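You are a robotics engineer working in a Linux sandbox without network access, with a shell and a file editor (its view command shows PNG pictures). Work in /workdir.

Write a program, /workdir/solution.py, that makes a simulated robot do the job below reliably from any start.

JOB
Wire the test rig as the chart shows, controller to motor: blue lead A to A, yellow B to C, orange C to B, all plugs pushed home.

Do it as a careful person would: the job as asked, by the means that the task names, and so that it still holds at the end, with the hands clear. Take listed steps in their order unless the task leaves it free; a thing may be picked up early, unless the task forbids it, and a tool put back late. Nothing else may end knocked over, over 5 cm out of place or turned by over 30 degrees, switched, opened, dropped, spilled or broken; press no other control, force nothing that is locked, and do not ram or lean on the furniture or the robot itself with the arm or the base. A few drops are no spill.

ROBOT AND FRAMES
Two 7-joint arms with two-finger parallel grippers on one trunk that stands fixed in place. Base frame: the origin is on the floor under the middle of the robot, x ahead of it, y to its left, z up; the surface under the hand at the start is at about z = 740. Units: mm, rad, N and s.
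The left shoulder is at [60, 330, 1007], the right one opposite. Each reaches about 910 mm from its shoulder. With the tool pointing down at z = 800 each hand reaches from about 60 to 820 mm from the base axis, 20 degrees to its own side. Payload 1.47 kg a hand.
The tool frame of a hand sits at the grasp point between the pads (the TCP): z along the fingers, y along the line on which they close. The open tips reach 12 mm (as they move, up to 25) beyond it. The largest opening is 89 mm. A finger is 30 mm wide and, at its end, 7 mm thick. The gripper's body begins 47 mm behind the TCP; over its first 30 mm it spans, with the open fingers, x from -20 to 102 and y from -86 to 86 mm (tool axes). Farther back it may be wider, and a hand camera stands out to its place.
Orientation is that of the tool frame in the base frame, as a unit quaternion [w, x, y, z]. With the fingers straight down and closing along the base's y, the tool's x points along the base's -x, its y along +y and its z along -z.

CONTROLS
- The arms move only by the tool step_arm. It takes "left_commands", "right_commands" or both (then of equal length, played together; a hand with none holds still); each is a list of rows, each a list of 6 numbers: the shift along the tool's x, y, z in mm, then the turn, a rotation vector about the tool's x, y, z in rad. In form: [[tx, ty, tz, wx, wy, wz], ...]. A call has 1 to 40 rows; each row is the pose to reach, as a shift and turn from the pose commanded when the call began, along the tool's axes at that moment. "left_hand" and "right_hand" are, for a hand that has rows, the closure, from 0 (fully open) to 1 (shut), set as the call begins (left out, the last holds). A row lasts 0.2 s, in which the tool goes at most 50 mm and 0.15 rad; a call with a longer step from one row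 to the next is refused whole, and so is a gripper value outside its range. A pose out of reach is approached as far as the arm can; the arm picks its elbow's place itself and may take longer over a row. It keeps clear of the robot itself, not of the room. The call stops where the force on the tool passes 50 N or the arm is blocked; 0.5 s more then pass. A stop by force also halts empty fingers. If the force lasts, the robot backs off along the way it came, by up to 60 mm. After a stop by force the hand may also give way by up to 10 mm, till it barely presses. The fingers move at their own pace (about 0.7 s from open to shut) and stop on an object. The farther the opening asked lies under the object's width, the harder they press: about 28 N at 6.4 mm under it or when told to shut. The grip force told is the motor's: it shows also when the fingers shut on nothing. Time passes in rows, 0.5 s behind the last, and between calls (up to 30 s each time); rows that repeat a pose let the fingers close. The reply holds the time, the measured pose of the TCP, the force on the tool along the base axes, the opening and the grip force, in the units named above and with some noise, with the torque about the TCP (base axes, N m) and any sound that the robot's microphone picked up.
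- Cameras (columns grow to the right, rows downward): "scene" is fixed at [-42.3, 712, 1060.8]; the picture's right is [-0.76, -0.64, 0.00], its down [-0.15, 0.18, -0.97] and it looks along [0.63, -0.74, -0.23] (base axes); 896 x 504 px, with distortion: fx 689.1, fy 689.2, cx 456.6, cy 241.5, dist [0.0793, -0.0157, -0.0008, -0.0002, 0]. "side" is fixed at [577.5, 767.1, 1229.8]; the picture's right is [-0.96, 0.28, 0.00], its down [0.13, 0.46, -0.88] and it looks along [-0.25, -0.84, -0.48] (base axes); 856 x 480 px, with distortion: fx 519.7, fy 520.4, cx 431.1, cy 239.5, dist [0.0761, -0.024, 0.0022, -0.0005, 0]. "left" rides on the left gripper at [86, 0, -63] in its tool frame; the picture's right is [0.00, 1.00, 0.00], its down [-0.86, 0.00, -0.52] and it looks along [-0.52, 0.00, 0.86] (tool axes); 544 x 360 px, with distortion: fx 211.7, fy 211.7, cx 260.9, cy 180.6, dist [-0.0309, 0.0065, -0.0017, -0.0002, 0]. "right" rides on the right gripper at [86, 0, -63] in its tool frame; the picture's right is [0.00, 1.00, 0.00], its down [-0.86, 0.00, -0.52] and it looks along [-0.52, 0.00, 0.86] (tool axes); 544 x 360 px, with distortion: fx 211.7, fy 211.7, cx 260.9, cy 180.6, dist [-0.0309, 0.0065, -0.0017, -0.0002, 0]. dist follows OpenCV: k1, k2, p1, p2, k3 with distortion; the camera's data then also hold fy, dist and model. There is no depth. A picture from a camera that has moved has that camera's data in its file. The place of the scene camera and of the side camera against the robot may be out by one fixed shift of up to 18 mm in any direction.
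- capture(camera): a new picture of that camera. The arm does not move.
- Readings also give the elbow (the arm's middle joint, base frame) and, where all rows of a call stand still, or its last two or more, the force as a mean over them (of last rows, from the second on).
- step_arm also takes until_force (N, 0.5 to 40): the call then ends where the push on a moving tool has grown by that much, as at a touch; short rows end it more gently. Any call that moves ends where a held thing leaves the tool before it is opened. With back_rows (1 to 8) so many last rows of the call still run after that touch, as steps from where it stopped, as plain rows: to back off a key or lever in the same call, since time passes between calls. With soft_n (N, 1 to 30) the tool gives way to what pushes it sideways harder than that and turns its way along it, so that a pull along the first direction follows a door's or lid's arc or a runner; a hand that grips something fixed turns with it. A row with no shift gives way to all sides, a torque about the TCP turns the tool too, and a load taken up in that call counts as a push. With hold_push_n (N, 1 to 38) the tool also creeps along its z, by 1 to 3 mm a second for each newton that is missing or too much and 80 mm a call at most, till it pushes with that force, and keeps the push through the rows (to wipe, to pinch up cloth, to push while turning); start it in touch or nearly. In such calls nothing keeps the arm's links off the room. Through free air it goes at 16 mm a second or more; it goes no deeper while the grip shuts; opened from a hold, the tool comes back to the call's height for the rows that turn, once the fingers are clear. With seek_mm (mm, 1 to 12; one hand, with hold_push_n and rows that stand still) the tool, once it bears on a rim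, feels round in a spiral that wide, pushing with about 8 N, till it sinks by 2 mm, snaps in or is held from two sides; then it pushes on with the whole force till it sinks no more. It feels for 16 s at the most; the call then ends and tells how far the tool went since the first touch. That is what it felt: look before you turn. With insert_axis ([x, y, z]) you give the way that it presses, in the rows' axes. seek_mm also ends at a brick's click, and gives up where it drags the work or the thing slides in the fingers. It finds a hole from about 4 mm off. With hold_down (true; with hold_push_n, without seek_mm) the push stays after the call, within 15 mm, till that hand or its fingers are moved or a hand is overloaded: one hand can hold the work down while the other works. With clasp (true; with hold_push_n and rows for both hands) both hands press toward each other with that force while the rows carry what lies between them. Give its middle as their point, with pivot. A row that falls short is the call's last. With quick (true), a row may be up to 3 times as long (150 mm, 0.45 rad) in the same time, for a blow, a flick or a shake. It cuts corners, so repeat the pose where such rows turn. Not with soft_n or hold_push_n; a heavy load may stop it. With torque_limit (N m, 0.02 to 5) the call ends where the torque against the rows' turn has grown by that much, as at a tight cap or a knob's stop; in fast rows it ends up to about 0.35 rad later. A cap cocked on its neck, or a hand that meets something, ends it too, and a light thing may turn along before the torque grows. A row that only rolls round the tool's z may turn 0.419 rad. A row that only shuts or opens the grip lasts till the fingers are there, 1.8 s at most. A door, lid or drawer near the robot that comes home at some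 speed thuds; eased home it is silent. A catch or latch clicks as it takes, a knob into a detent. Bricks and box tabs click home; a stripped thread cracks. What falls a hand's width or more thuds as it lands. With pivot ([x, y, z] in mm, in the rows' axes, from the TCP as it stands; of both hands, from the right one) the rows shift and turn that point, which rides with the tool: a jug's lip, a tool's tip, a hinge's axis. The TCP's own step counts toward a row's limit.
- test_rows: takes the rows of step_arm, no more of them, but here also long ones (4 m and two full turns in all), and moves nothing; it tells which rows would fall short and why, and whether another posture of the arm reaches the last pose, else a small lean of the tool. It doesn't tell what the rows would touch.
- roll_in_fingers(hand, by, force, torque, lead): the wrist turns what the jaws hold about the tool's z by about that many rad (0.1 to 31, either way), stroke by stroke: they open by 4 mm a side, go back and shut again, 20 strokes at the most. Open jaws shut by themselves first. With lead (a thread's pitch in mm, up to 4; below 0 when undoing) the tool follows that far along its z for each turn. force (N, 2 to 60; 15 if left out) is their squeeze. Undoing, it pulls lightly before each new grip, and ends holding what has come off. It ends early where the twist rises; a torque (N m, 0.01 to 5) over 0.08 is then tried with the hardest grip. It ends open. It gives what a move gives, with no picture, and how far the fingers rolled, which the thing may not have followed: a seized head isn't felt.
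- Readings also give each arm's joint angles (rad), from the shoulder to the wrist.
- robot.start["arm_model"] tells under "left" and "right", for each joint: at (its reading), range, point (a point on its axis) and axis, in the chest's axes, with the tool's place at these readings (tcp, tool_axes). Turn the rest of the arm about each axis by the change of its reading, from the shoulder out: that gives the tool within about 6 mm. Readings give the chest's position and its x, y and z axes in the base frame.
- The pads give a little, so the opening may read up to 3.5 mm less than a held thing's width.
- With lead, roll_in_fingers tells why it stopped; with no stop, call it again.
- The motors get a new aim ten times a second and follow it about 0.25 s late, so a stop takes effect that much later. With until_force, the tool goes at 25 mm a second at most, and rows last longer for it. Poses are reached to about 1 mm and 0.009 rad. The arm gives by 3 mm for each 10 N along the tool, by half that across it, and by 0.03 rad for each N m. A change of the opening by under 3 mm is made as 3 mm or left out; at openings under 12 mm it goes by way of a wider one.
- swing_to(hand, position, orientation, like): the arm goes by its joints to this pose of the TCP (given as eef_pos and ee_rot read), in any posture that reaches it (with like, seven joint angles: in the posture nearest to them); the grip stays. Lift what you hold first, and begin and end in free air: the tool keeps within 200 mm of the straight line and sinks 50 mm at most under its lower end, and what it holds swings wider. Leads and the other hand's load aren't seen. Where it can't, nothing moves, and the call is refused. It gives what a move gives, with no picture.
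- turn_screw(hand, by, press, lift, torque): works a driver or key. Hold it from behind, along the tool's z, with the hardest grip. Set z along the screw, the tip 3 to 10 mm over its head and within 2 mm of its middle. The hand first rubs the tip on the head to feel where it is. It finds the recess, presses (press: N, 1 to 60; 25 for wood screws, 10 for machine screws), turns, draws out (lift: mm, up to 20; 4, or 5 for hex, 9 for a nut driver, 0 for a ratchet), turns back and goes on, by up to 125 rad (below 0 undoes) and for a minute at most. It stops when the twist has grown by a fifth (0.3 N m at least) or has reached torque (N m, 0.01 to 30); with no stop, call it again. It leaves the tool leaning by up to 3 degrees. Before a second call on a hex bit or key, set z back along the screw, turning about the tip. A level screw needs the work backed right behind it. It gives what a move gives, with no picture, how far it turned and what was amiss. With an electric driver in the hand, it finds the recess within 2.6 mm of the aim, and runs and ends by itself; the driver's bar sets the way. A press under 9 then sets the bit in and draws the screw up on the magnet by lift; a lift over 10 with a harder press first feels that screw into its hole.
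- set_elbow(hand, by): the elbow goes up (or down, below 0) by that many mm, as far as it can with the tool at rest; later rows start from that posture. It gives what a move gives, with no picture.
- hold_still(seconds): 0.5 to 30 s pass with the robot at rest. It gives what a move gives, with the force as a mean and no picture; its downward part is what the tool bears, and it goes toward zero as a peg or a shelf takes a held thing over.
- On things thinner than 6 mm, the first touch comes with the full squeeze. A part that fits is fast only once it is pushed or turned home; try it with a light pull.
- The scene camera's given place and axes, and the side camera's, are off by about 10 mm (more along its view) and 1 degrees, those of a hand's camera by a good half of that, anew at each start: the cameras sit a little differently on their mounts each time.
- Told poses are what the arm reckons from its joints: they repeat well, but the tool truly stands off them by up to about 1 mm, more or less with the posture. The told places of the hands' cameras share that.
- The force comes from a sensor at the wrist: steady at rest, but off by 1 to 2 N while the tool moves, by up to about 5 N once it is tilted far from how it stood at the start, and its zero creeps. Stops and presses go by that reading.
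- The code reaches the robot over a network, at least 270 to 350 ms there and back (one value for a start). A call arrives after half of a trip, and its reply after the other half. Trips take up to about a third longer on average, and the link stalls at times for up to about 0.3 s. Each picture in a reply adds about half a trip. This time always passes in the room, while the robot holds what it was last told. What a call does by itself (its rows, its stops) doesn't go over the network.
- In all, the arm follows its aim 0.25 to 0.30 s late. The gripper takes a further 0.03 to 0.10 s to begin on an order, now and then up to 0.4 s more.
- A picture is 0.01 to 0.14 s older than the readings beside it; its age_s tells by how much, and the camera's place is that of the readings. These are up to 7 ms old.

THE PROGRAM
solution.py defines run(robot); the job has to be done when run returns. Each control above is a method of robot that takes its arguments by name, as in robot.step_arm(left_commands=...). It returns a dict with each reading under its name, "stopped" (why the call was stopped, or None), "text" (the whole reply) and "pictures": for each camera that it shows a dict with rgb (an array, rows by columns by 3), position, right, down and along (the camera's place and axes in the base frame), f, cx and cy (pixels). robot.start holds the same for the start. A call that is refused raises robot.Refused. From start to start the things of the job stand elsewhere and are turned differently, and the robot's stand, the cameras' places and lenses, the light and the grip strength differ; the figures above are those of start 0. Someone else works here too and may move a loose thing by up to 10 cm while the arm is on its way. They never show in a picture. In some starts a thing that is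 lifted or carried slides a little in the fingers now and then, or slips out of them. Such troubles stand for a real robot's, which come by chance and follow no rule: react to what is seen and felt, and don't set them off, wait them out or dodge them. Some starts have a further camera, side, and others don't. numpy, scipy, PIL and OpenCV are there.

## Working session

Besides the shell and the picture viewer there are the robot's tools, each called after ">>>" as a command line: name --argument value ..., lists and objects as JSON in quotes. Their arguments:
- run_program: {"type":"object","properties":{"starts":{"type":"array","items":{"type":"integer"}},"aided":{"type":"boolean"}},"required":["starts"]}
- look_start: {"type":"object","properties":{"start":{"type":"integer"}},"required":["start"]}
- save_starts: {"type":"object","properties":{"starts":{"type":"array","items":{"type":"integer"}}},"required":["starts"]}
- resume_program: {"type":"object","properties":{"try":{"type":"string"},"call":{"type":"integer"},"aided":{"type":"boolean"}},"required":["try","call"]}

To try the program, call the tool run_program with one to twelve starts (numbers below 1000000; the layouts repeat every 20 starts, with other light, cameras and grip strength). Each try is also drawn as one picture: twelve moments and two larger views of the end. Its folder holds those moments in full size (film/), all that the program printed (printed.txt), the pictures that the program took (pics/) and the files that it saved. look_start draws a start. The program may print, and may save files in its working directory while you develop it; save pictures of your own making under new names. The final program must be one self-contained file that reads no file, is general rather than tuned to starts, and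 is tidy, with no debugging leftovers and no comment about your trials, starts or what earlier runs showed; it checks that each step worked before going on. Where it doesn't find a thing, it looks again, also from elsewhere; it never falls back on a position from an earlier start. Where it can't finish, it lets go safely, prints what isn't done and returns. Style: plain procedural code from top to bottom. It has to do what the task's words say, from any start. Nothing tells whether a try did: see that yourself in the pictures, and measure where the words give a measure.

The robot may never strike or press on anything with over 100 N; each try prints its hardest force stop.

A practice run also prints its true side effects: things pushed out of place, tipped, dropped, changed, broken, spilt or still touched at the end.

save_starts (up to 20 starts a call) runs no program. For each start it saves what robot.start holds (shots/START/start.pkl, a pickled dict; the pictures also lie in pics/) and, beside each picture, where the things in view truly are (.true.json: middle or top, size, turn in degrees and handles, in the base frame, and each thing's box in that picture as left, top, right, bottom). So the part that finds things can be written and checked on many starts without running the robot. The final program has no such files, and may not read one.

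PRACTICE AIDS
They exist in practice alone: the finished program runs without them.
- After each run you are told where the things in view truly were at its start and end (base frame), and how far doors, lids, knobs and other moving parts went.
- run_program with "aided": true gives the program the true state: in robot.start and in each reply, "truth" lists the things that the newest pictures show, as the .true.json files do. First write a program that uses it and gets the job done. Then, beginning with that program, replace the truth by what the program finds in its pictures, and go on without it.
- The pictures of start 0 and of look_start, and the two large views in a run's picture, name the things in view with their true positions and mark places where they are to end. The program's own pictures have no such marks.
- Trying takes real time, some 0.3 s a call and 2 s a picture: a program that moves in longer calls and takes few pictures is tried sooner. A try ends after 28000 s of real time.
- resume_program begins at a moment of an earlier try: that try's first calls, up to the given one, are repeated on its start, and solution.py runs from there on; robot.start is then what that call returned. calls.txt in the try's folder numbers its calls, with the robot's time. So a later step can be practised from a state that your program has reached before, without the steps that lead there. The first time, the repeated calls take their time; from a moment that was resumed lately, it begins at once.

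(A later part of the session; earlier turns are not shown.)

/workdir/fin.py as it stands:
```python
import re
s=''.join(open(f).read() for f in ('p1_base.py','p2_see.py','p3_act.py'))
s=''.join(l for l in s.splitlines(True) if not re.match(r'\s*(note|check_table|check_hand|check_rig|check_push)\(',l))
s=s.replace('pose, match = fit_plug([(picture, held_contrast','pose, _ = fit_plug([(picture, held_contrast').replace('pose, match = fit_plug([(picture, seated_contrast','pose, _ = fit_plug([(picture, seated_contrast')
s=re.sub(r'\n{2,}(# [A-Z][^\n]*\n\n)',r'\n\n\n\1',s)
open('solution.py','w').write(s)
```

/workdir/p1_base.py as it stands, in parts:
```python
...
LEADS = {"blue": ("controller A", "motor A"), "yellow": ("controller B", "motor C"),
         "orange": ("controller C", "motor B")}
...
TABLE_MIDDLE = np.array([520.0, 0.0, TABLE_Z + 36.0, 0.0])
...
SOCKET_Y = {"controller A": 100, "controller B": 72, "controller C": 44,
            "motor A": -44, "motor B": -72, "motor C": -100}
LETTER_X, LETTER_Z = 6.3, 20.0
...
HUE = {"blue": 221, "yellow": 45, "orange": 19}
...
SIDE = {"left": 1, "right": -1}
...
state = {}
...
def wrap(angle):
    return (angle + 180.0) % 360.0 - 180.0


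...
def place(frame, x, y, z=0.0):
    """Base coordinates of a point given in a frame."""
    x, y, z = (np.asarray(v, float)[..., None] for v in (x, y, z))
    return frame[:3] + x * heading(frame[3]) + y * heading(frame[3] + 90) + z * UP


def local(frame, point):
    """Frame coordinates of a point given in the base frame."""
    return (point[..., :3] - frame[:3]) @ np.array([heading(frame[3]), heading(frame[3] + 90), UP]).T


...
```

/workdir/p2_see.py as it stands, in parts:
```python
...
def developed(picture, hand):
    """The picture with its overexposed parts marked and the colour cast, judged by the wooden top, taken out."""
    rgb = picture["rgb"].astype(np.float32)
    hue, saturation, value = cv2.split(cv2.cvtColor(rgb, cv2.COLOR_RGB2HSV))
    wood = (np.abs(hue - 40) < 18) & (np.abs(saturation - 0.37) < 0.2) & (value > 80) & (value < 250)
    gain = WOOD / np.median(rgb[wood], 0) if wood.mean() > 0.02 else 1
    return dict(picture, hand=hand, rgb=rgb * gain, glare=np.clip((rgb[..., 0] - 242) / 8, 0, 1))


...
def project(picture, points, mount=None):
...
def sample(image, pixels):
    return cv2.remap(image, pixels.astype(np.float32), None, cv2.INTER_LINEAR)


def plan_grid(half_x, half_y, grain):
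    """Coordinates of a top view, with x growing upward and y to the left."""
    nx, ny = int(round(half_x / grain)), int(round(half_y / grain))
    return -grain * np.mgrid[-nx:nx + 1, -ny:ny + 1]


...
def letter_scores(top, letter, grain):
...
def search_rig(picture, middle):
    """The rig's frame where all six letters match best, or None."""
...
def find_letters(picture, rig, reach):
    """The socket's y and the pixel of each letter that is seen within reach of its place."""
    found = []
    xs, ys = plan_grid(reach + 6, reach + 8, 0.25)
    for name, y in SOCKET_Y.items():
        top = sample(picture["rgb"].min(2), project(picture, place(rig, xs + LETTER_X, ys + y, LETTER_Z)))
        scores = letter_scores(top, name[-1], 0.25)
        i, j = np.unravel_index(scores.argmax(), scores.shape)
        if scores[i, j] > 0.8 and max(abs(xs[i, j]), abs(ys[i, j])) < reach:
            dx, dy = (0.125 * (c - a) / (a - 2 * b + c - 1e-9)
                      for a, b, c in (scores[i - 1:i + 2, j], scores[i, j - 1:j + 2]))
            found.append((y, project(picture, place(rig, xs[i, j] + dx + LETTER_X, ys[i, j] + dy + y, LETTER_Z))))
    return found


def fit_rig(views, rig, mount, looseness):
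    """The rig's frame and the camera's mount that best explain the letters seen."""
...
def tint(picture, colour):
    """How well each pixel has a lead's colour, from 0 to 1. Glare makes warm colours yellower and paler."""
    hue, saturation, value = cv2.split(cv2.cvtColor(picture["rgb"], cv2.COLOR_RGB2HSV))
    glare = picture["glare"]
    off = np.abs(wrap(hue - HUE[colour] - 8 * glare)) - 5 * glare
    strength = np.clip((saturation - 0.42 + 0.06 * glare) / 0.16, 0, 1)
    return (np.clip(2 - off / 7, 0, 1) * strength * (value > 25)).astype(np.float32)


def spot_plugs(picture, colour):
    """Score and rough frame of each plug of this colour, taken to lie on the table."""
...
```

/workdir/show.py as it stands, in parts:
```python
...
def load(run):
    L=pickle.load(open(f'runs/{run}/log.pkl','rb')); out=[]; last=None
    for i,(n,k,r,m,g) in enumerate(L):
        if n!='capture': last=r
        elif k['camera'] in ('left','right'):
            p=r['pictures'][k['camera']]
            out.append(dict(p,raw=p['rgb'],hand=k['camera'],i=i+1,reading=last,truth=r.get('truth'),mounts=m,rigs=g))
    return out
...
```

View /workdir/v/a.png

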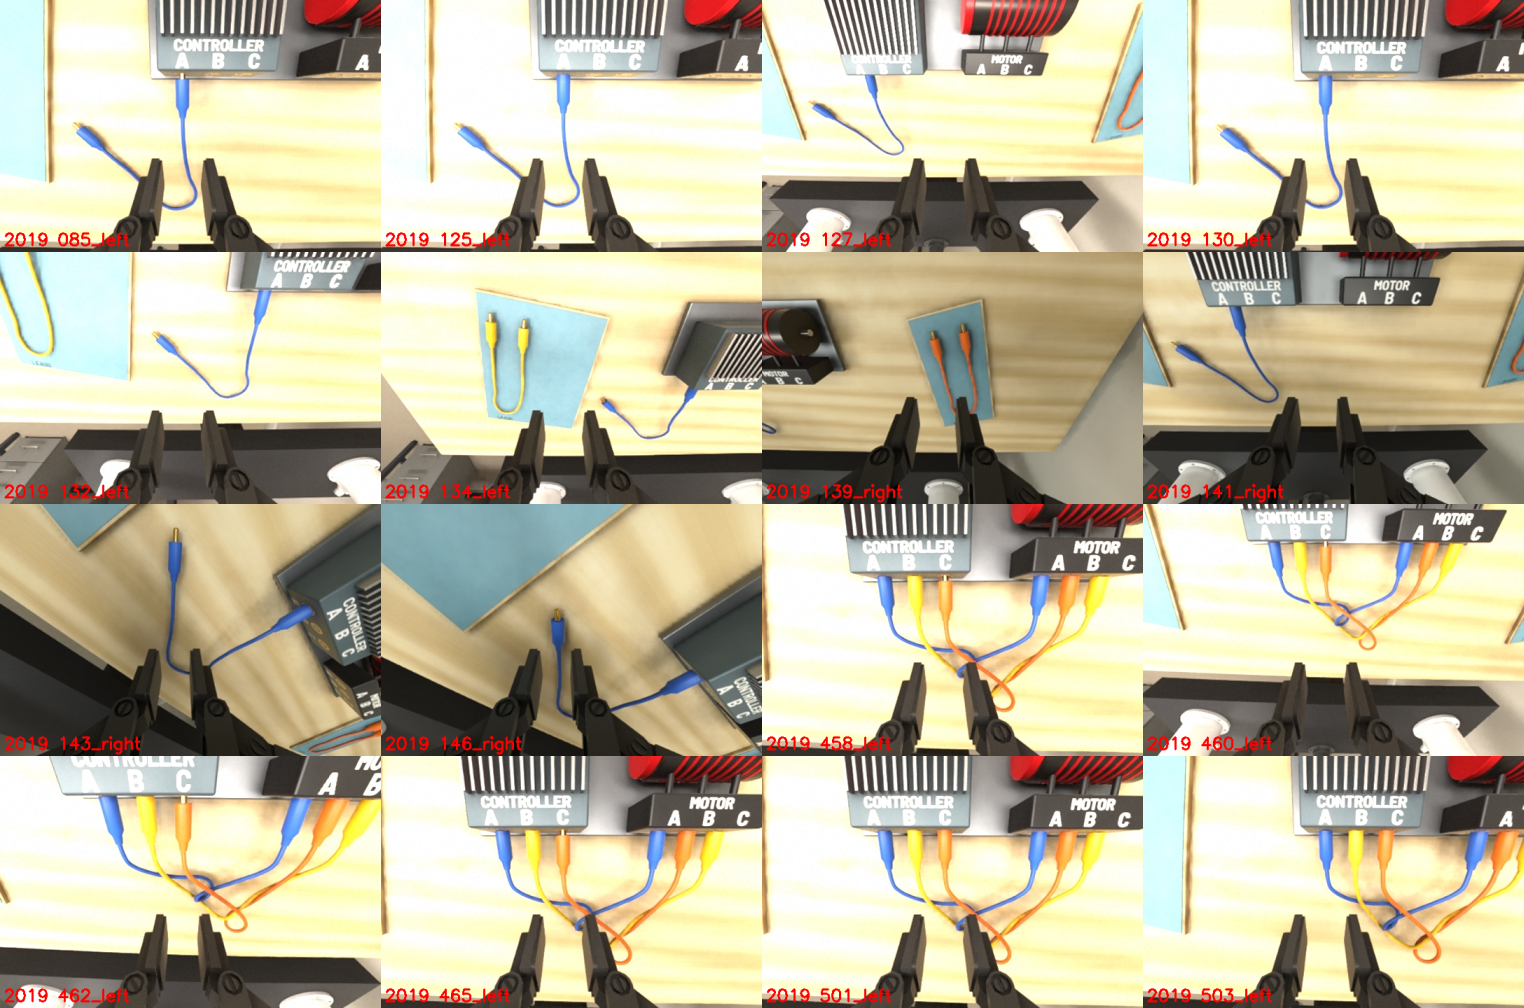

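```bash
cd /workdir; cat > rep.py <<'E'
import glob,re,json,cv2,numpy as np,sys
exec(open('p1_base.py').read()); exec(open('p2_see.py').read())
def note(*a): pass
check_hand=check_rig=check_table=note
np.set_printoptions(precision=2,suppress=True,linewidth=200)
def loadrun(run):
    out={}
    for f in glob.glob(f'runs/{run}/pics/*.png'):
        i,h=f.split('/')[-1][:-4].split('_')
        if h in SIDE and int(i)>0:
            j=json.load(open(f[:-4]+'.json')); j['position']=np.array(j['position']); j['rgb']=cv2.imread(f)[...,::-1].copy(); j['h']=h; out[int(i)]=j
    return dict(sorted(out.items()))
def dev(p,g=1): return developed(dict(p,rgb=np.clip(p['rgb']*float(g),0,255).astype(np.uint8)),p['h'])
def cal(P):
    state.update(mount={h:np.zeros(6) for h in SIDE},filled={},spots=[]); rig=TABLE_MIDDLE
    for h in ('right','left'):
        views=[]
        for p in [p for p in P.values() if p['h']==h][:6]:
            d=dev(p); L=find_letters(d,rig,9) if views else []
            if len(L)<3: rig=search_rig(d,rig); L=find_letters(d,rig,6)
            views.append((d,L)); rig,state['mount'][h],e=fit_rig(views,rig,np.zeros(6),1.)
        print(h,[len(v[1]) for v in views],rig,state['mount'][h],round(e,2))
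    state['rig']=rig
def lscores(d,rig):
    xs,ys=plan_grid(18,20,.25)
    return np.array([letter_scores(sample(d['rgb'].min(2),project(d,place(rig,xs+LETTER_X,ys+y,LETTER_Z))),n[-1],.25).max() for n,y in SOCKET_Y.items()])
if __name__=='__main__':
    P=loadrun('021_start2019'); cal(P)
    for i in (85,125,127,130,132,458,460,462,465,501,503):
        d=dev(P[i]); g=np.median(d['rgb']/np.maximum(P[i]['rgb'],1),(0,1)); print(i,'gain',g,lscores(d,state['rig']))
    for i in (127,132,134,141):
        d=dev(P[i]); print(i,np.median(d['rgb']/np.maximum(P[i]['rgb'],1),(0,1)),[(round(float(s),2),local(state['rig'],f).round()) for s,f in spot_plugs(d,'blue')])
    for i,(u,v) in ((132,(234,131)),(132,(374,72)),(134,(325,222)),(458,(176,130)),(458,(219,135)),(458,(262,145)),(458,(100,200))):
        d=dev(P[i]); print(i,P[i]['rgb'][v,u],cv2.cvtColor(d['rgb'],cv2.COLOR_RGB2HSV)[v,u])
E
python rep.py
```

```text
right [6, 6, 6, 6, 5, 5] [506.5 -26.  776.    0.1] [ 6.46  2.95  2.13 -0.14 -0.08  0.26] 0.18
left [6, 3, 6, 6, 4, 5] [507.91 -27.27 776.01   0.13] [-0.01 -6.66  8.49 -0.04  0.12  0.03] 0.17
85 gain [1.23 1.27 1.25] [0.85 0.88 0.88 0.89 0.26 0.  ]
125 gain [1.41 1.4  1.46] [0.75 0.79 0.82 0.85 0.39 0.  ]
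127 gain [1.16 1.13 1.03] [0.66 0.74 0.76 0.87 0.89 0.88]
130 gain [1.22 1.27 1.25] [0.84 0.86 0.87 0.88 0.39 0.  ]
132 gain [1.35 1.32 1.24] [0.85 0.88 0.83 0.   0.   0.  ]
458 gain [1.24 1.28 1.32] [0.83 0.82 0.84 0.9  0.91 0.88]
460 gain [1.17 1.14 1.05] [0.8  0.81 0.82 0.9  0.91 0.84]
462 gain [1.13 1.13 1.15] [0.75 0.85 0.9  0.91 0.69 0.33]
465 gain [1.22 1.24 1.25] [0.84 0.84 0.84 0.91 0.92 0.89]
501 gain [1.25 1.29 1.35] [0.83 0.82 0.83 0.89 0.91 0.87]
503 gain [1.14 1.18 1.21] [0.86 0.88 0.88 0.88 0.45 0.  ]
127 [1.16 1.13 1.03] [(0.72, array([-24., 114., -26.]))]
132 [1.35 1.32 1.24] []
134 [1.31 1.28 1.25] [(0.78, array([-41.,  74., -26.])), (0.66, array([-67., 218., -26.]))]
141 [1.07 1.05 1.09] [(0.95, array([-19., 115., -26.])), (0.9, array([-70., 215., -26.]))]
132 [114 173 255] [212.65   0.51 316.62]
132 [139 192 255] [209.53   0.41 316.62]
134 [ 86 140 253] [220.18   0.65 316.78]
458 [112 166 255] [217.39   0.59 336.24]
458 [254 254  94] [ 63.35   0.62 326.33]
458 [255 203  97] [ 42.34   0.6  316.26]
458 [255 254 233] [ 91.64   0.06 326.33]
```

```bash
cd /workdir; cat > t23.py <<'E'
from rep import *
xs,ys=plan_grid(18,20,.25)
def sc(d,rig,pw):
    g=d['rgb'].min(2); out=[]
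    for n,y in SOCKET_Y.items():
        top=sample(g,project(d,place(rig,xs+LETTER_X,ys+y,LETTER_Z))); top=top*(top/max(top.max(),1))**(pw-1)
        s=letter_scores(top,n[-1],.25); k=s.argmax()
        out.append((s.max(),np.hypot(xs.flat[k],ys.flat[k])))
    return np.array(out)
for run in ('021_start2019','020_start1006','021_start2012','020_start1007'):
    P=loadrun(run); cal(P); R={pw:[] for pw in (1,1.5,2,3)}; H=[]
    for i,p in P.items():
        d=dev(p); px=project(d,place(state['rig'],LETTER_X,np.array(list(SOCKET_Y.values())),LETTER_Z))
        for pw in R: R[pw].append(sc(d,state['rig'],pw))
        H+=[p['h']]*6
    H=np.array(H); best=np.max([np.vstack(R[pw])[:,0] for pw in R],0)
    for h in SIDE:
        print(' ',h,end='')
        for pw in R:
            a=np.vstack(R[pw]); ok=(best>.8)&(H==h)
            print(' | pw',pw,'n>.8',((a[:,0]>.8)&(H==h)).sum(),np.percentile(a[ok,0],[5,50]),'far',((a[:,0]>.8)&(H==h)&(a[:,1]>11)).sum(),end='')
        print()
E
python t23.py | grep -v "^right\|^left"
```

```text
  left | pw 1 n>.8 126 [0.8  0.88] far 0 | pw 1.5 n>.8 129 [0.81 0.89] far 0 | pw 2 n>.8 132 [0.82 0.9 ] far 0 | pw 3 n>.8 133 [0.83 0.91] far 0
  right | pw 1 n>.8 118 [0.79 0.95] far 0 | pw 1.5 n>.8 123 [0.84 0.96] far 0 | pw 2 n>.8 124 [0.89 0.96] far 0 | pw 3 n>.8 125 [0.91 0.96] far 0
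  left | pw 1 n>.8 167 [0.87 0.95] far 0 | pw 1.5 n>.8 168 [0.89 0.96] far 0 | pw 2 n>.8 169 [0.92 0.96] far 0 | pw 3 n>.8 169 [0.91 0.96] far 0
  right | pw 1 n>.8 96 [0.91 0.96] far 0 | pw 1.5 n>.8 97 [0.93 0.97] far 0 | pw 2 n>.8 97 [0.94 0.97] far 0 | pw 3 n>.8 97 [0.94 0.96] far 0
  left | pw 1 n>.8 111 [0.91 0.96] far 0 | pw 1.5 n>.8 111 [0.93 0.97] far 0 | pw 2 n>.8 111 [0.93 0.97] far 0 | pw 3 n>.8 111 [0.94 0.96] far 0
  right | pw 1 n>.8 109 [0.84 0.95] far 0 | pw 1.5 n>.8 109 [0.87 0.96] far 0 | pw 2 n>.8 110 [0.88 0.96] far 0 | pw 3 n>.8 112 [0.89 0.96] far 0
  left | pw 1 n>.8 149 [0.82 0.96] far 0 | pw 1.5 n>.8 151 [0.85 0.96] far 0 | pw 2 n>.8 151 [0.85 0.96] far 0 | pw 3 n>.8 151 [0.86 0.95] far 0
  right | pw 1 n>.8 81 [0.91 0.96] far 0 | pw 1.5 n>.8 81 [0.93 0.96] far 0 | pw 2 n>.8 81 [0.94 0.96] far 0 | pw 3 n>.8 81 [0.94 0.96] far 0
```

```bash
cd /workdir; cat > t24.py <<'E'
from rep import *
P=loadrun('021_start2019'); cal(P); rig=state['rig']
col={n:c for c in LEADS for n in LEADS[c]}
for i in (458,460,465,501,503):
    d=dev(P[i]); print(i,end=' ')
    for n in ('controller A','controller B','controller C','motor B'):
        y=SOCKET_Y[n]; px=project(d,place(rig,*np.mgrid[-24:-10,y-3:y+4]))
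        hsv=np.median(sample(cv2.cvtColor(d['rgb'],cv2.COLOR_RGB2HSV),px),(0,1))
        print('|',col[n][0],np.array([sample(tint(d,c),px).mean() for c in HUE]),np.median(sample(P[i]['rgb'],px),(0,1)).astype(int),'%.0f %.2f'%tuple(hsv[:2]),end='')
    print()
for i,p in P.items():
    if p['h']=='left' and 126<i<300:
        d=dev(p)
        print(i,round(p['position'][2]),*[(c[0],[round(float(s),2) for s,f in spot_plugs(d,c)]) for c in HUE])
E
python t24.py
```

```text
right [6, 6, 6, 6, 5, 5] [506.5 -26.  776.    0.1] [ 6.46  2.95  2.13 -0.14 -0.08  0.26] 0.18
left [6, 3, 6, 6, 4, 5] [507.91 -27.27 776.01   0.13] [-0.01 -6.66  8.49 -0.04  0.12  0.03] 0.17
458 | b [0.59 0.   0.  ] [124 175 254] 216 0.53| y [0.   0.84 0.  ] [255 254 104] 63 0.58| o [0.   0.63 0.44] [254 204 108] 42 0.54| o [0.   0.12 0.92] [254 162  59] 33 0.75
460 | b [0.29 0.   0.  ] [118 169 253] 212 0.47| y [0.   0.93 0.  ] [254 254 100] 57 0.65| o [0.   0.41 0.95] [254 196 102] 37 0.64| o [0.   0.09 0.91] [255 172  66] 33 0.76
465 | b [0.58 0.   0.  ] [121 170 254] 216 0.53| y [0.   0.84 0.  ] [255 254  99] 62 0.60| o [0.   0.51 0.7 ] [254 195 102] 38 0.59| o [0.   0.04 0.93] [255 158  58] 32 0.77
501 | b [0.58 0.   0.  ] [128 178 253] 216 0.53| y [0.   0.78 0.  ] [255 253 105] 63 0.57| o [0.   0.7  0.54] [255 199  95] 40 0.59| o [0.   0.13 0.93] [254 163  59] 33 0.75
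503 | b [0.64 0.   0.  ] [115 164 249] 218 0.57| y [0.   0.86 0.  ] [254 253  91] 62 0.63| o [0.   0.23 0.93] [254 173  75] 35 0.69| o [0.   0.   0.98] [255 141  48] 28 0.80
127 991 ('b', [0.72]) ('y', []) ('o', [0.68])
130 929 ('b', [0.76, 0.73, 0.72]) ('y', []) ('o', [])
132 971 ('b', []) ('y', []) ('o', [])
134 970 ('b', [0.78, 0.66]) ('y', [0.99, 0.98]) ('o', [])
219 970 ('b', [0.77]) ('y', [0.99, 0.98]) ('o', [])
221 909 ('b', []) ('y', [0.99, 0.98]) ('o', [])
223 877 ('b', []) ('y', [1.0, 1.0]) ('o', [])
234 905 ('b', [0.98, 0.96]) ('y', [0.84, 0.71, 0.68, 0.61]) ('o', [])
236 860 ('b', [0.97]) ('y', [0.81]) ('o', [])
257 929 ('b', [0.86, 0.84]) ('y', [0.97, 0.93, 0.72, 0.66]) ('o', [])
259 971 ('b', [0.79, 0.72]) ('y', [0.96, 0.93, 0.74, 0.73, 0.64, 0.64]) ('o', [])
261 911 ('b', [0.66, 0.64]) ('y', [0.98, 0.83, 0.79, 0.72, 0.6]) ('o', [])
264 877 ('b', []) ('y', [0.98]) ('o', [])
274 906 ('b', [0.94]) ('y', [0.64]) ('o', [])
276 860 ('b', [0.98]) ('y', [0.82, 0.77]) ('o', [])
```

```bash
cd /workdir; python - <<'E'
def edit(f, pairs):
    s=open(f).read()
    for a,b in pairs:
        assert s.count(a)==1,(a,s.count(a)); s=s.replace(a,b)
    open(f,'w').write(s)
import shutil
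for k in ('p1_base','p2_see','p3_act'): shutil.copy(k+'.py',k[:2]+'_v20.py')
edit('p2_see.py',[
('glare=np.clip((rgb[..., 0] - 242) / 8, 0, 1))','glare=np.clip((rgb - 242) / 8, 0, 1))'),
('''    """How well each pixel has a lead's colour, from 0 to 1. Glare makes warm colours yellower and paler."""''',
 '''    """How well each pixel has a lead's colour, from 0 to 1. Glare pales a colour and shifts it toward green."""'''),
('''    glare = picture["glare"]
    off = np.abs(wrap(hue - HUE[colour] - 8 * glare)) - 5 * glare
    strength = np.clip((saturation - 0.42 + 0.06 * glare) / 0.16, 0, 1)
''','''    if colour == "blue":
        glare, drift, paling = picture["glare"][..., 2], -4, 0.12
    else:
        glare, drift, paling = picture["glare"][..., 0], 8 + np.clip(30 * (0.82 - saturation), 0, 8), 0.06
    off = np.abs(wrap(hue - HUE[colour] - drift * glare)) - 5 * glare
    strength = np.clip((saturation - 0.42 + paling * glare) / 0.16, 0, 1)
'''),
('''        scores = letter_scores(top, name[-1], 0.25)
''','''        scores = letter_scores(top ** 2 / (top.max() + 1), name[-1], 0.25)
'''),
('scores[i, j] > 0.8 and','scores[i, j] > 0.78 and'),
])
E
python t24.py | head -12
cat > t25.py <<'E'
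import pickle,numpy as np,cv2
np.set_printoptions(precision=2,suppress=True,linewidth=200)
V={}
for n,f in (('old','p2_v20.py'),('new','p2_see.py')):
    g={'note':lambda *a:None,'check_hand':lambda *a:None}; exec(open('p1_base.py').read()+open(f).read(),g); V[n]=g
items=[]
for run in ('018_start15','018_start38','018_start22','018_start5','019_start78','019_start57','018_start34','018_start55'):
    L=pickle.load(open(f'runs/{run}/log.pkl','rb')); k=0
    for n,kw,r,m,rig in L:
        if n=='capture':
            k+=1; p=r['pictures'][kw['camera']]
            if k>12 and p['along'][2]>-.93 and p['position'][2]>906: items.append((p,kw['camera'],m,rig,r['truth']))
items=items[::2]; print(len(items))
for gain,haze in ((1,0),(1.25,5),(1.55,20)):
  for name,g in V.items():
    hit={c:[] for c in g['HUE']}; false={c:0 for c in g['HUE']}
    for p,h,m,rig,truth in items:
        g['state'].update(mount=m,rig=rig,filled={})
        d=g['developed'](dict(p,rgb=np.clip(p['rgb']*float(gain)+haze,0,255).astype(np.uint8)),h)
        for c in hit:
            T=[np.array(t['centre']) for t in truth if t['name']==c+' bullet plug']
            S=g['spot_plugs'](d,c)
            for t in T:
                u,v=g['project'](d,t)
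                if t[2]<758 and np.linalg.norm(t[:2]-p['position'][:2])<130 and 40<u<500 and 30<v<200:
                    hit[c].append(max([s for s,f in S if np.linalg.norm(f[:2]-t[:2])<10],default=0))
            O=[np.array(t['centre']) for t in truth if 'bullet' in t['name'] and c not in t['name']]
            false[c]+=sum(any(np.linalg.norm(f[:2]-t[:2])<10 for t in O) for s,f in S)
    print(gain,name,*['| %s n%d found %d mean %.2f mixups %d'%(c,len(hit[c]),np.count_nonzero(hit[c]),np.mean(hit[c]),false[c]) for c in hit],flush=True)
E
timeout 570 python t25.py
```

```text
right [6, 6, 6, 6, 5, 5] [506.49 -26.   776.     0.11] [ 6.43  2.98  2.14 -0.13 -0.07  0.26] 0.19
left [6, 3, 6, 6, 4, 5] [507.89 -27.27 776.01   0.14] [-0.   -6.66  8.49 -0.04  0.12  0.02] 0.17
458 | b [0.72 0.   0.  ] [124 175 254] 216 0.54| y [0.   0.84 0.  ] [255 254 104] 63 0.58| o [0.   0.24 0.78] [254 204 109] 42 0.54| o [0.   0.   0.92] [254 162  59] 33 0.75
460 | b [0.61 0.   0.  ] [118 169 254] 213 0.47| y [0.   0.92 0.02] [254 254 100] 57 0.65| o [0.   0.   0.99] [254 196 102] 37 0.64| o [0.   0.   0.92] [255 172  66] 33 0.76
465 | b [0.7 0.  0. ] [121 170 254] 216 0.53| y [0.   0.84 0.01] [255 254  99] 62 0.60| o [0.   0.04 0.87] [254 195 102] 38 0.59| o [0.   0.   0.93] [255 158  58] 32 0.77
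501 | b [0.67 0.   0.  ] [128 178 253] 216 0.53| y [0.   0.78 0.  ] [255 253 105] 63 0.57| o [0.   0.2  0.85] [255 199  95] 40 0.59| o [0.   0.   0.93] [254 163  59] 33 0.75
503 | b [0.68 0.   0.  ] [115 164 249] 218 0.57| y [0.   0.86 0.02] [254 253  91] 62 0.63| o [0.   0.   0.93] [254 173  75] 35 0.69| o [0.   0.   0.98] [255 141  48] 28 0.80
127 991 ('b', [0.82, 0.65]) ('y', []) ('o', [0.68])
130 929 ('b', [0.96, 0.89]) ('y', []) ('o', [])
132 971 ('b', [0.87, 0.72]) ('y', []) ('o', [])
134 970 ('b', [0.79, 0.66]) ('y', [0.99, 0.98]) ('o', [])
219 970 ('b', [0.77]) ('y', [0.99, 0.98]) ('o', [])
57
1 old | blue n22 found 22 mean 0.95 mixups 0 | yellow n33 found 33 mean 0.96 mixups 2 | orange n22 found 22 mean 0.98 mixups 3
1 new | blue n22 found 22 mean 0.95 mixups 0 | yellow n33 found 33 mean 0.96 mixups 2 | orange n22 found 22 mean 0.98 mixups 3
1.25 old | blue n22 found 22 mean 0.90 mixups 0 | yellow n33 found 33 mean 0.94 mixups 2 | orange n22 found 22 mean 0.96 mixups 2
1.25 new | blue n22 found 22 mean 0.94 mixups 0 | yellow n33 found 33 mean 0.93 mixups 2 | orange n22 found 22 mean 0.97 mixups 2
1.55 old | blue n22 found 8 mean 0.29 mixups 0 | yellow n33 found 30 mean 0.77 mixups 12 | orange n22 found 14 mean 0.55 mixups 1
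1.55 new | blue n22 found 13 mean 0.50 mixups 0 | yellow n33 found 30 mean 0.77 mixups 7 | orange n22 found 18 mean 0.71 mixups 1
```

```bash
cd /workdir; python fin.py; python -c "import solution"; awk 'length>120{print FNR": "length}' solution.py; diff final_v20.py solution.py | head -40; cp solution.py final_v22.py
```

```text
164c164
<     return dict(picture, hand=hand, rgb=rgb * gain, glare=np.clip((rgb[..., 0] - 242) / 8, 0, 1))
---
>     return dict(picture, hand=hand, rgb=rgb * gain, glare=np.clip((rgb - 242) / 8, 0, 1))
235c235
<         scores = letter_scores(top, name[-1], 0.25)
---
>         scores = letter_scores(top ** 2 / (top.max() + 1), name[-1], 0.25)
237c237
<         if scores[i, j] > 0.8 and max(abs(xs[i, j]), abs(ys[i, j])) < reach:
---
>         if scores[i, j] > 0.78 and max(abs(xs[i, j]), abs(ys[i, j])) < reach:
258c258
<     """How well each pixel has a lead's colour, from 0 to 1. Glare makes warm colours yellower and paler."""
---
>     """How well each pixel has a lead's colour, from 0 to 1. Glare pales a colour and shifts it toward green."""
260,262c260,265
<     glare = picture["glare"]
<     off = np.abs(wrap(hue - HUE[colour] - 8 * glare)) - 5 * glare
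<     strength = np.clip((saturation - 0.42 + 0.06 * glare) / 0.16, 0, 1)
---
>     if colour == "blue":
>         glare, drift, paling = picture["glare"][..., 2], -4, 0.12
>     else:
>         glare, drift, paling = picture["glare"][..., 0], 8 + np.clip(30 * (0.82 - saturation), 0, 8), 0.06
>     off = np.abs(wrap(hue - HUE[colour] - drift * glare)) - 5 * glare
>     strength = np.clip((saturation - 0.42 + paling * glare) / 0.16, 0, 1)
```

>>> run_program --starts '[2019,3000,3002,3003,3005,3007,3010,3012,3013,3016,3018]'

```text
start 2019: the program ran to its end; ended at 872 s after 454 calls; force stops 0; side effects: none; picture: runs/022_start2019/film.png
truly, at the start (base frame, mm): blue phase lead middle [465.0, 280.0, 750.0]; blue bullet plug middle [559.0, 284.0, 753.0], turned -101.0 degrees; blue bullet plug middle [550.0, 241.0, 753.0], turned -101.0 degrees; yellow phase lead middle [482.0, 369.0, 750.0]; yellow bullet plug middle [576.0, 372.0, 753.0], turned -101.0 degrees; yellow bullet plug middle [568.0, 329.0, 753.0], turned -101.0 degrees; orange phase lead middle [463.0, -363.0, 750.0]; orange bullet plug middle [548.0, -320.0, 753.0], turned -76.0 degrees; orange bullet plug middle [558.0, -363.0, 753.0], turned -76.0 degrees; first lead board middle [497.0, 320.0, 743.0], turned -101.0 degrees; motor test rig middle [558.0, -27.0, 774.0], turned -90.0 degrees; second lead board middle [487.0, -358.0, 743.0], turned -76.0 degrees
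truly, at the end (base frame, mm): blue phase lead middle [427.0, -7.0, 764.0]; blue bullet plug middle [499.0, -72.0, 776.0], turned -90.0 degrees; blue bullet plug middle [494.0, 70.0, 776.0], turned -86.0 degrees; yellow phase lead middle [425.0, -41.0, 764.0]; yellow bullet plug middle [501.0, -128.0, 776.0], turned -90.0 degrees; yellow bullet plug middle [495.0, 42.0, 776.0], turned -86.0 degrees; orange phase lead middle [418.0, -50.0, 774.0]; orange bullet plug middle [500.0, -101.0, 776.0], turned -89.0 degrees; orange bullet plug middle [496.0, 15.0, 776.0], turned -87.0 degrees; second lead board middle [487.0, -358.0, 743.0], turned -76.0 degrees; first lead board middle [497.0, 320.0, 743.0], turned -101.0 degrees; motor test rig middle [562.0, -27.0, 774.0], turned -88.0 degrees
All six plugs are home.

start 3000: the program ran to its end; ended at 725 s after 357 calls; force stops 0; side effects: none; picture: runs/022_start3000/film.png
truly, at the start (base frame, mm): blue phase lead middle [432.0, 241.0, 750.0]; blue bullet plug middle [524.0, 264.0, 753.0], turned -90.0 degrees; blue bullet plug middle [524.0, 220.0, 753.0], turned -89.0 degrees; yellow phase lead middle [431.0, 331.0, 750.0]; yellow bullet plug middle [523.0, 354.0, 753.0], turned -90.0 degrees; yellow bullet plug middle [523.0, 310.0, 753.0], turned -89.0 degrees; orange phase lead middle [416.0, -358.0, 750.0]; orange bullet plug middle [503.0, -322.0, 753.0], turned -81.0 degrees; orange bullet plug middle [510.0, -366.0, 753.0], turned -81.0 degrees; first lead board middle [456.0, 286.0, 743.0], turned -89.0 degrees; motor test rig middle [521.0, -3.0, 774.0], turned -94.0 degrees; second lead board middle [440.0, -355.0, 743.0], turned -81.0 degrees; wiring chart middle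 [711.0, 4.0, 873.0], turned -87.0 degrees
truly, at the end (base frame, mm): blue phase lead middle [390.0, 30.0, 764.0]; blue bullet plug middle [454.0, -43.0, 776.0], turned -95.0 degrees; blue bullet plug middle [462.0, 100.0, 776.0], turned -91.0 degrees; yellow phase lead middle [385.0, -5.0, 764.0]; yellow bullet plug middle [450.0, -98.0, 775.0], turned -95.0 degrees; yellow bullet plug middle [461.0, 72.0, 776.0], turned -92.0 degrees; orange phase lead middle [376.0, -11.0, 771.0]; orange bullet plug middle [452.0, -71.0, 776.0], turned -95.0 degrees; orange bullet plug middle [459.0, 44.0, 776.0], turned -93.0 degrees; second lead board middle [440.0, -355.0, 743.0], turned -81.0 degrees; first lead board middle [456.0, 286.0, 743.0], turned -89.0 degrees; motor test rig middle [521.0, -3.0, 774.0], turned -94.0 degrees
All six plugs are home.

start 3002: the program ran to its end; ended at 779 s after 385 calls; force stops 0; side effects: none; picture: runs/022_start3002/film.png
truly, at the start (base frame, mm): blue phase lead middle [479.0, 233.0, 750.0]; blue bullet plug middle [549.0, 297.0, 753.0], turned -61.0 degrees; blue bullet plug middle [570.0, 259.0, 753.0], turned -60.0 degrees; yellow phase lead middle [435.0, 312.0, 750.0]; yellow bullet plug middle [504.0, 376.0, 753.0], turned -61.0 degrees; yellow bullet plug middle [526.0, 337.0, 753.0], turned -60.0 degrees; orange phase lead middle [488.0, -347.0, 750.0]; orange bullet plug middle [576.0, -313.0, 753.0], turned -82.0 degrees; orange bullet plug middle [582.0, -357.0, 753.0], turned -82.0 degrees; first lead board middle [479.0, 284.0, 743.0], turned -61.0 degrees; motor test rig middle [562.0, -31.0, 774.0], turned -94.0 degrees; second lead board middle [512.0, -344.0, 743.0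], turned -82.0 degrees; wiring chart middle [778.0, -50.0, 873.0], turned -99.0 degrees
truly, at the end (base frame, mm): blue phase lead middle [433.0, 2.0, 760.0]; blue bullet plug middle [500.0, -71.0, 776.0], turned -94.0 degrees; blue bullet plug middle [506.0, 71.0, 776.0], turned -90.0 degrees; yellow phase lead middle [433.0, -40.0, 767.0]; yellow bullet plug middle [497.0, -128.0, 776.0], turned -94.0 degrees; yellow bullet plug middle [505.0, 43.0, 776.0], turned -91.0 degrees; orange phase lead middle [421.0, -40.0, 772.0]; orange bullet plug middle [498.0, -99.0, 776.0], turned -94.0 degrees; orange bullet plug middle [503.0, 16.0, 775.0], turned -91.0 degrees; first lead board middle [478.0, 285.0, 743.0], turned -60.0 degrees; second lead board middle [512.0, -344.0, 743.0], turned -82.0 degrees; motor test rig middle [566.0, -31.0, 774.0], turned -92.0 degrees
All six plugs are home.

start 3003: the program ran to its end; ended at 656 s after 323 calls; force stops 0; side effects: none; picture: runs/022_start3003/film.png
truly, at the start (base frame, mm): blue phase lead middle [421.0, 227.0, 750.0]; blue bullet plug middle [515.0, 238.0, 753.0], turned -97.0 degrees; blue bullet plug middle [510.0, 194.0, 753.0], turned -97.0 degrees; yellow phase lead middle [432.0, 316.0, 750.0]; yellow bullet plug middle [526.0, 327.0, 753.0], turned -97.0 degrees; yellow bullet plug middle [520.0, 283.0, 753.0], turned -97.0 degrees; orange phase lead middle [444.0, -307.0, 750.0]; orange bullet plug middle [529.0, -267.0, 753.0], turned -78.0 degrees; orange bullet plug middle [538.0, -310.0, 753.0], turned -78.0 degrees; second lead board middle [468.0, -302.0, 743.0], turned -78.0 degrees; first lead board middle [451.0, 269.0, 743.0], turned -97.0 degrees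; motor test rig middle [517.0, -28.0, 774.0], turned -91.0 degrees; wiring chart middle [741.0, -43.0, 873.0], turned -86.0 degrees
truly, at the end (base frame, mm): blue phase lead middle [387.0, -1.0, 763.0]; blue bullet plug middle [452.0, -71.0, 776.0], turned -91.0 degrees; blue bullet plug middle [454.0, 72.0, 776.0], turned -89.0 degrees; yellow phase lead middle [376.0, -31.0, 767.0]; yellow bullet plug middle [451.0, -126.0, 776.0], turned -93.0 degrees; yellow bullet plug middle [454.0, 45.0, 776.0], turned -90.0 degrees; orange phase lead middle [373.0, -43.0, 776.0]; orange bullet plug middle [451.0, -99.0, 776.0], turned -92.0 degrees; orange bullet plug middle [454.0, 17.0, 776.0], turned -91.0 degrees; second lead board middle [468.0, -302.0, 743.0], turned -78.0 degrees; first lead board middle [451.0, 269.0, 743.0], turned -97.0 degrees; motor test rig middle [517.0, -28.0, 774.0], turned -91.0 degrees
All six plugs are home.

start 3005: the program ran to its end; ended at 734 s after 354 calls; force stops 0; side effects: none; picture: runs/022_start3005/film.png
truly, at the start (base frame, mm): blue phase lead middle [475.0, 294.0, 750.0]; blue bullet plug middle [557.0, 340.0, 753.0], turned -74.0 degrees; blue bullet plug middle [569.0, 298.0, 753.0], turned -74.0 degrees; yellow phase lead middle [450.0, 381.0, 750.0]; yellow bullet plug middle [532.0, 427.0, 753.0], turned -74.0 degrees; yellow bullet plug middle [544.0, 385.0, 753.0], turned -74.0 degrees; orange phase lead middle [457.0, -304.0, 750.0]; orange bullet plug middle [551.0, -313.0, 753.0], turned -109.0 degrees; orange bullet plug middle [537.0, -355.0, 753.0], turned -109.0 degrees; second lead board middle [480.0, -312.0, 743.0], turned -109.0 degrees; motor test rig middle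 [569.0, 41.0, 774.0], turned -87.0 degrees; first lead board middle [486.0, 344.0, 743.0], turned -74.0 degrees; wiring chart middle [780.0, 44.0, 873.0], turned -85.0 degrees
truly, at the end (base frame, mm): blue phase lead middle [434.0, 61.0, 760.0]; blue bullet plug middle [507.0, -6.0, 776.0], turned -89.0 degrees; blue bullet plug middle [499.0, 137.0, 776.0], turned -85.0 degrees; yellow phase lead middle [437.0, 20.0, 768.0]; yellow bullet plug middle [510.0, -62.0, 776.0], turned -89.0 degrees; yellow bullet plug middle [501.0, 109.0, 776.0], turned -85.0 degrees; orange phase lead middle [426.0, 18.0, 774.0]; orange bullet plug middle [509.0, -34.0, 776.0], turned -88.0 degrees; orange bullet plug middle [503.0, 81.0, 776.0], turned -87.0 degrees; first lead board middle [486.0, 344.0, 743.0], turned -74.0 degrees; second lead board middle [480.0, -312.0, 743.0], turned -109.0 degrees; motor test rig middle [570.0, 41.0, 774.0], turned -87.0 degrees
All six plugs are home.

start 3007: the program ran to its end; ended at 756 s after 382 calls; force stops 0; side effects: none; picture: runs/022_start3007/film.png
truly, at the start (base frame, mm): blue phase lead middle [533.0, 335.0, 750.0]; blue bullet plug middle [610.0, 389.0, 753.0], turned -69.0 degrees; blue bullet plug middle [626.0, 347.0, 753.0], turned -69.0 degrees; yellow phase lead middle [500.0, 419.0, 750.0]; yellow bullet plug middle [578.0, 473.0, 753.0], turned -69.0 degrees; yellow bullet plug middle [594.0, 431.0, 753.0], turned -69.0 degrees; orange phase lead middle [521.0, -237.0, 750.0]; orange bullet plug middle [610.0, -206.0, 753.0], turned -84.0 degrees; orange bullet plug middle [615.0, -250.0, 753.0], turned -84.0 degrees; second lead board middle [545.0, -235.0, 743.0],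 turned -84.0 degrees; first lead board middle [539.0, 386.0, 743.0], turned -69.0 degrees; motor test rig middle [607.0, 103.0, 774.0], turned -91.0 degrees
truly, at the end (base frame, mm): blue phase lead middle [476.0, 128.0, 760.0]; blue bullet plug middle [548.0, 58.0, 776.0], turned -91.0 degrees; blue bullet plug middle [545.0, 201.0, 776.0], turned -87.0 degrees; yellow phase lead middle [479.0, 85.0, 768.0]; yellow bullet plug middle [549.0, 2.0, 776.0], turned -91.0 degrees; yellow bullet plug middle [546.0, 173.0, 776.0], turned -87.0 degrees; orange phase lead middle [468.0, 83.0, 774.0]; orange bullet plug middle [549.0, 30.0, 776.0], turned -90.0 degrees; orange bullet plug middle [546.0, 145.0, 776.0], turned -88.0 degrees; first lead board middle [539.0, 386.0, 743.0], turned -69.0 degrees; second lead board middle [545.0, -235.0, 743.0], turned -84.0 degrees; motor test rig middle [612.0, 102.0, 774.0], turned -89.0 degrees
All six plugs are home.

start 3010: the program ran to its end; ended at 713 s after 353 calls; force stops 0; side effects: none; picture: runs/022_start3010/film.png
truly, at the start (base frame, mm): blue phase lead middle [559.0, 216.0, 750.0]; blue bullet plug middle [631.0, 277.0, 753.0], turned -64.0 degrees; blue bullet plug middle [651.0, 238.0, 753.0], turned -63.0 degrees; yellow phase lead middle [519.0, 297.0, 750.0]; yellow bullet plug middle [591.0, 358.0, 753.0], turned -64.0 degrees; yellow bullet plug middle [611.0, 318.0, 753.0], turned -63.0 degrees; orange phase lead middle [544.0, -425.0, 750.0]; orange bullet plug middle [608.0, -355.0, 753.0], turned -56.0 degrees; orange bullet plug middle [633.0, -391.0, 753.0], turned -55.0 degrees; first lead board middle [561.0, 267.0, 743.0], turned -63.0 degrees;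 motor test rig middle [621.0, -54.0, 774.0], turned -89.0 degrees; second lead board middle [565.0, -411.0, 743.0], turned -56.0 degrees
truly, at the end (base frame, mm): blue phase lead middle [493.0, -36.0, 762.0]; blue bullet plug middle [561.0, -101.0, 776.0], turned -88.0 degrees; blue bullet plug middle [555.0, 42.0, 776.0], turned -86.0 degrees; yellow phase lead middle [484.0, -66.0, 765.0]; yellow bullet plug middle [564.0, -157.0, 776.0], turned -89.0 degrees; yellow bullet plug middle [556.0, 14.0, 776.0], turned -86.0 degrees; orange phase lead middle [481.0, -78.0, 774.0]; orange bullet plug middle [563.0, -129.0, 776.0], turned -89.0 degrees; orange bullet plug middle [558.0, -13.0, 776.0], turned -87.0 degrees; second lead board middle [565.0, -411.0, 743.0], turned -56.0 degrees; first lead board middle [561.0, 267.0, 743.0], turned -63.0 degrees; motor test rig middle [624.0, -54.0, 774.0], turned -87.0 degrees
All six plugs are home.

start 3012: the program ran to its end; ended at 774 s after 391 calls; force stops 0; side effects: none; picture: runs/022_start3012/film.png
truly, at the start (base frame, mm): blue phase lead middle [478.0, 197.0, 750.0]; blue bullet plug middle [572.0, 207.0, 753.0], turned -98.0 degrees; blue bullet plug middle [566.0, 163.0, 753.0], turned -97.0 degrees; yellow phase lead middle [489.0, 286.0, 750.0]; yellow bullet plug middle [583.0, 296.0, 753.0], turned -98.0 degrees; yellow bullet plug middle [578.0, 252.0, 753.0], turned -97.0 degrees; orange phase lead middle [494.0, -419.0, 750.0]; orange bullet plug middle [564.0, -355.0, 753.0], turned -61.0 degrees; orange bullet plug middle [586.0, -394.0, 753.0], turned -61.0 degrees; second lead board middle [516.0, -407.0, 743.0], turned -61.0 degrees; first lead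 board middle [508.0, 238.0, 743.0], turned -97.0 degrees; motor test rig middle [568.0, -72.0, 774.0], turned -91.0 degrees; wiring chart middle [778.0, -57.0, 873.0], turned -96.0 degrees
truly, at the end (base frame, mm): blue phase lead middle [437.0, -46.0, 764.0]; blue bullet plug middle [506.0, -115.0, 776.0], turned -92.0 degrees; blue bullet plug middle [506.0, 28.0, 776.0], turned -88.0 degrees; yellow phase lead middle [433.0, -81.0, 764.0]; yellow bullet plug middle [505.0, -171.0, 776.0], turned -92.0 degrees; yellow bullet plug middle [506.0, 0.0, 776.0], turned -90.0 degrees; orange phase lead middle [425.0, -89.0, 774.0]; orange bullet plug middle [505.0, -143.0, 776.0], turned -92.0 degrees; orange bullet plug middle [506.0, -28.0, 776.0], turned -89.0 degrees; second lead board middle [516.0, -407.0, 743.0], turned -61.0 degrees; first lead board middle [508.0, 238.0, 743.0], turned -97.0 degrees; motor test rig middle [571.0, -72.0, 774.0], turned -90.0 degrees
All six plugs are home.

start 3013: the program ran to its end; ended at 795 s after 412 calls; force stops 0; side effects: none; picture: runs/022_start3013/film.png
truly, at the start (base frame, mm): blue phase lead middle [460.0, 268.0, 750.0]; blue bullet plug middle [548.0, 303.0, 753.0], turned -82.0 degrees; blue bullet plug middle [554.0, 259.0, 753.0], turned -82.0 degrees; yellow phase lead middle [447.0, 357.0, 750.0]; yellow bullet plug middle [535.0, 392.0, 753.0], turned -82.0 degrees; yellow bullet plug middle [541.0, 348.0, 753.0], turned -82.0 degrees; orange phase lead middle [421.0, -355.0, 750.0]; orange bullet plug middle [515.0, -343.0, 753.0], turned -96.0 degrees; orange bullet plug middle [510.0, -387.0, 753.0], turned -96.0 degrees; first lead board middle [478.0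, 316.0, 743.0], turned -82.0 degrees; motor test rig middle [508.0, -3.0, 774.0], turned -103.0 degrees; wiring chart middle [721.0, -37.0, 873.0], turned -88.0 degrees; second lead board middle [445.0, -358.0, 743.0], turned -96.0 degrees
truly, at the end (base frame, mm): blue phase lead middle [386.0, 49.0, 760.0]; blue bullet plug middle [441.0, -34.0, 776.0], turned -103.0 degrees; blue bullet plug middle [469.0, 106.0, 776.0], turned -99.0 degrees; yellow phase lead middle [379.0, 8.0, 768.0]; yellow bullet plug middle [430.0, -89.0, 776.0], turned -103.0 degrees; yellow bullet plug middle [463.0, 78.0, 776.0], turned -99.0 degrees; orange phase lead middle [368.0, 8.0, 774.0]; orange bullet plug middle [435.0, -62.0, 776.0], turned -102.0 degrees; orange bullet plug middle [458.0, 51.0, 776.0], turned -100.0 degrees; second lead board middle [445.0, -358.0, 743.0], turned -96.0 degrees; first lead board middle [478.0, 316.0, 743.0], turned -82.0 degrees; motor test rig middle [513.0, -4.0, 774.0], turned -101.0 degrees
All six plugs are home.

start 3016: the program ran to its end; ended at 756 s after 378 calls; force stops 0; side effects: none; picture: runs/022_start3016/film.png
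truly, at the start (base frame, mm): blue phase lead middle [444.0, 239.0, 750.0]; blue bullet plug middle [538.0, 237.0, 753.0], turned -105.0 degrees; blue bullet plug middle [527.0, 194.0, 753.0], turned -105.0 degrees; yellow phase lead middle [467.0, 327.0, 750.0]; yellow bullet plug middle [562.0, 323.0, 753.0], turned -105.0 degrees; yellow bullet plug middle [550.0, 281.0, 753.0], turned -105.0 degrees; orange phase lead middle [444.0, -382.0, 750.0]; orange bullet plug middle [533.0, -349.0, 753.0], turned -83.0 degrees; orange bullet plug middle [538.0, -392.0, 753.0], turned -82.0 degrees; motor test rig middle [511.0, -80.0, 774.0], turned -91.0 degrees; first lead board middle [479.0, 276.0, 743.0], turned -105.0 degrees; second lead board middle [469.0, -379.0, 743.0], turned -82.0 degrees; wiring chart middle [719.0, -88.0, 873.0], turned -90.0 degrees
truly, at the end (base frame, mm): blue phase lead middle [381.0, -56.0, 764.0]; blue bullet plug middle [451.0, -124.0, 776.0], turned -91.0 degrees; blue bullet plug middle [449.0, 19.0, 776.0], turned -87.0 degrees; yellow phase lead middle [378.0, -91.0, 764.0]; yellow bullet plug middle [451.0, -180.0, 776.0], turned -91.0 degrees; yellow bullet plug middle [449.0, -9.0, 775.0], turned -89.0 degrees; orange phase lead middle [370.0, -99.0, 774.0]; orange bullet plug middle [451.0, -152.0, 776.0], turned -91.0 degrees; orange bullet plug middle [450.0, -37.0, 776.0], turned -89.0 degrees; second lead board middle [468.0, -379.0, 743.0], turned -82.0 degrees; first lead board middle [479.0, 276.0, 743.0], turned -105.0 degrees; motor test rig middle [515.0, -80.0, 774.0], turned -89.0 degrees
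All six plugs are home.

start 3018: the program ran to its end; ended at 662 s after 322 calls; force stops 0; side effects: none; picture: runs/022_start3018/film.png
truly, at the start (base frame, mm): blue phase lead middle [428.0, 248.0, 750.0]; blue bullet plug middle [522.0, 253.0, 753.0], turned -101.0 degrees; blue bullet plug middle [514.0, 209.0, 753.0], turned -100.0 degrees; yellow phase lead middle [444.0, 337.0, 750.0]; yellow bullet plug middle [539.0, 341.0, 753.0], turned -101.0 degrees; yellow bullet plug middle [531.0, 298.0, 753.0], turned -100.0 degrees; orange phase lead middle [440.0, -350.0, 750.0]; orange bullet plug middle [517.0, -295.0, 753.0], turned -68.0 degrees; orange bullet plug middle [534.0, -336.0, 753.0], turned -68.0 degrees; motor test rig middle [507.0, 12.0, 774.0], turned -101.0 degrees; first lead board middle [460.0, 288.0, 743.0], turned -101.0 degrees; second lead board middle [463.0, -341.0, 743.0], turned -68.0 degrees; wiring chart middle [744.0, 12.0, 873.0], turned -98.0 degrees
truly, at the end (base frame, mm): blue phase lead middle [380.0, 65.0, 760.0]; blue bullet plug middle [435.0, -18.0, 776.0], turned -102.0 degrees; blue bullet plug middle [462.0, 122.0, 776.0], turned -99.0 degrees; yellow phase lead middle [373.0, 24.0, 768.0]; yellow bullet plug middle [425.0, -73.0, 776.0], turned -103.0 degrees; yellow bullet plug middle [457.0, 95.0, 775.0], turned -100.0 degrees; orange phase lead middle [362.0, 23.0, 775.0]; orange bullet plug middle [430.0, -46.0, 776.0], turned -101.0 degrees; orange bullet plug middle [452.0, 68.0, 776.0], turned -100.0 degrees; second lead board middle [463.0, -341.0, 743.0], turned -68.0 degrees; first lead board middle [460.0, 288.0, 743.0], turned -101.0 degrees; motor test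 rig middle [507.0, 12.0, 774.0], turned -101.0 degrees
All six plugs are home.
```

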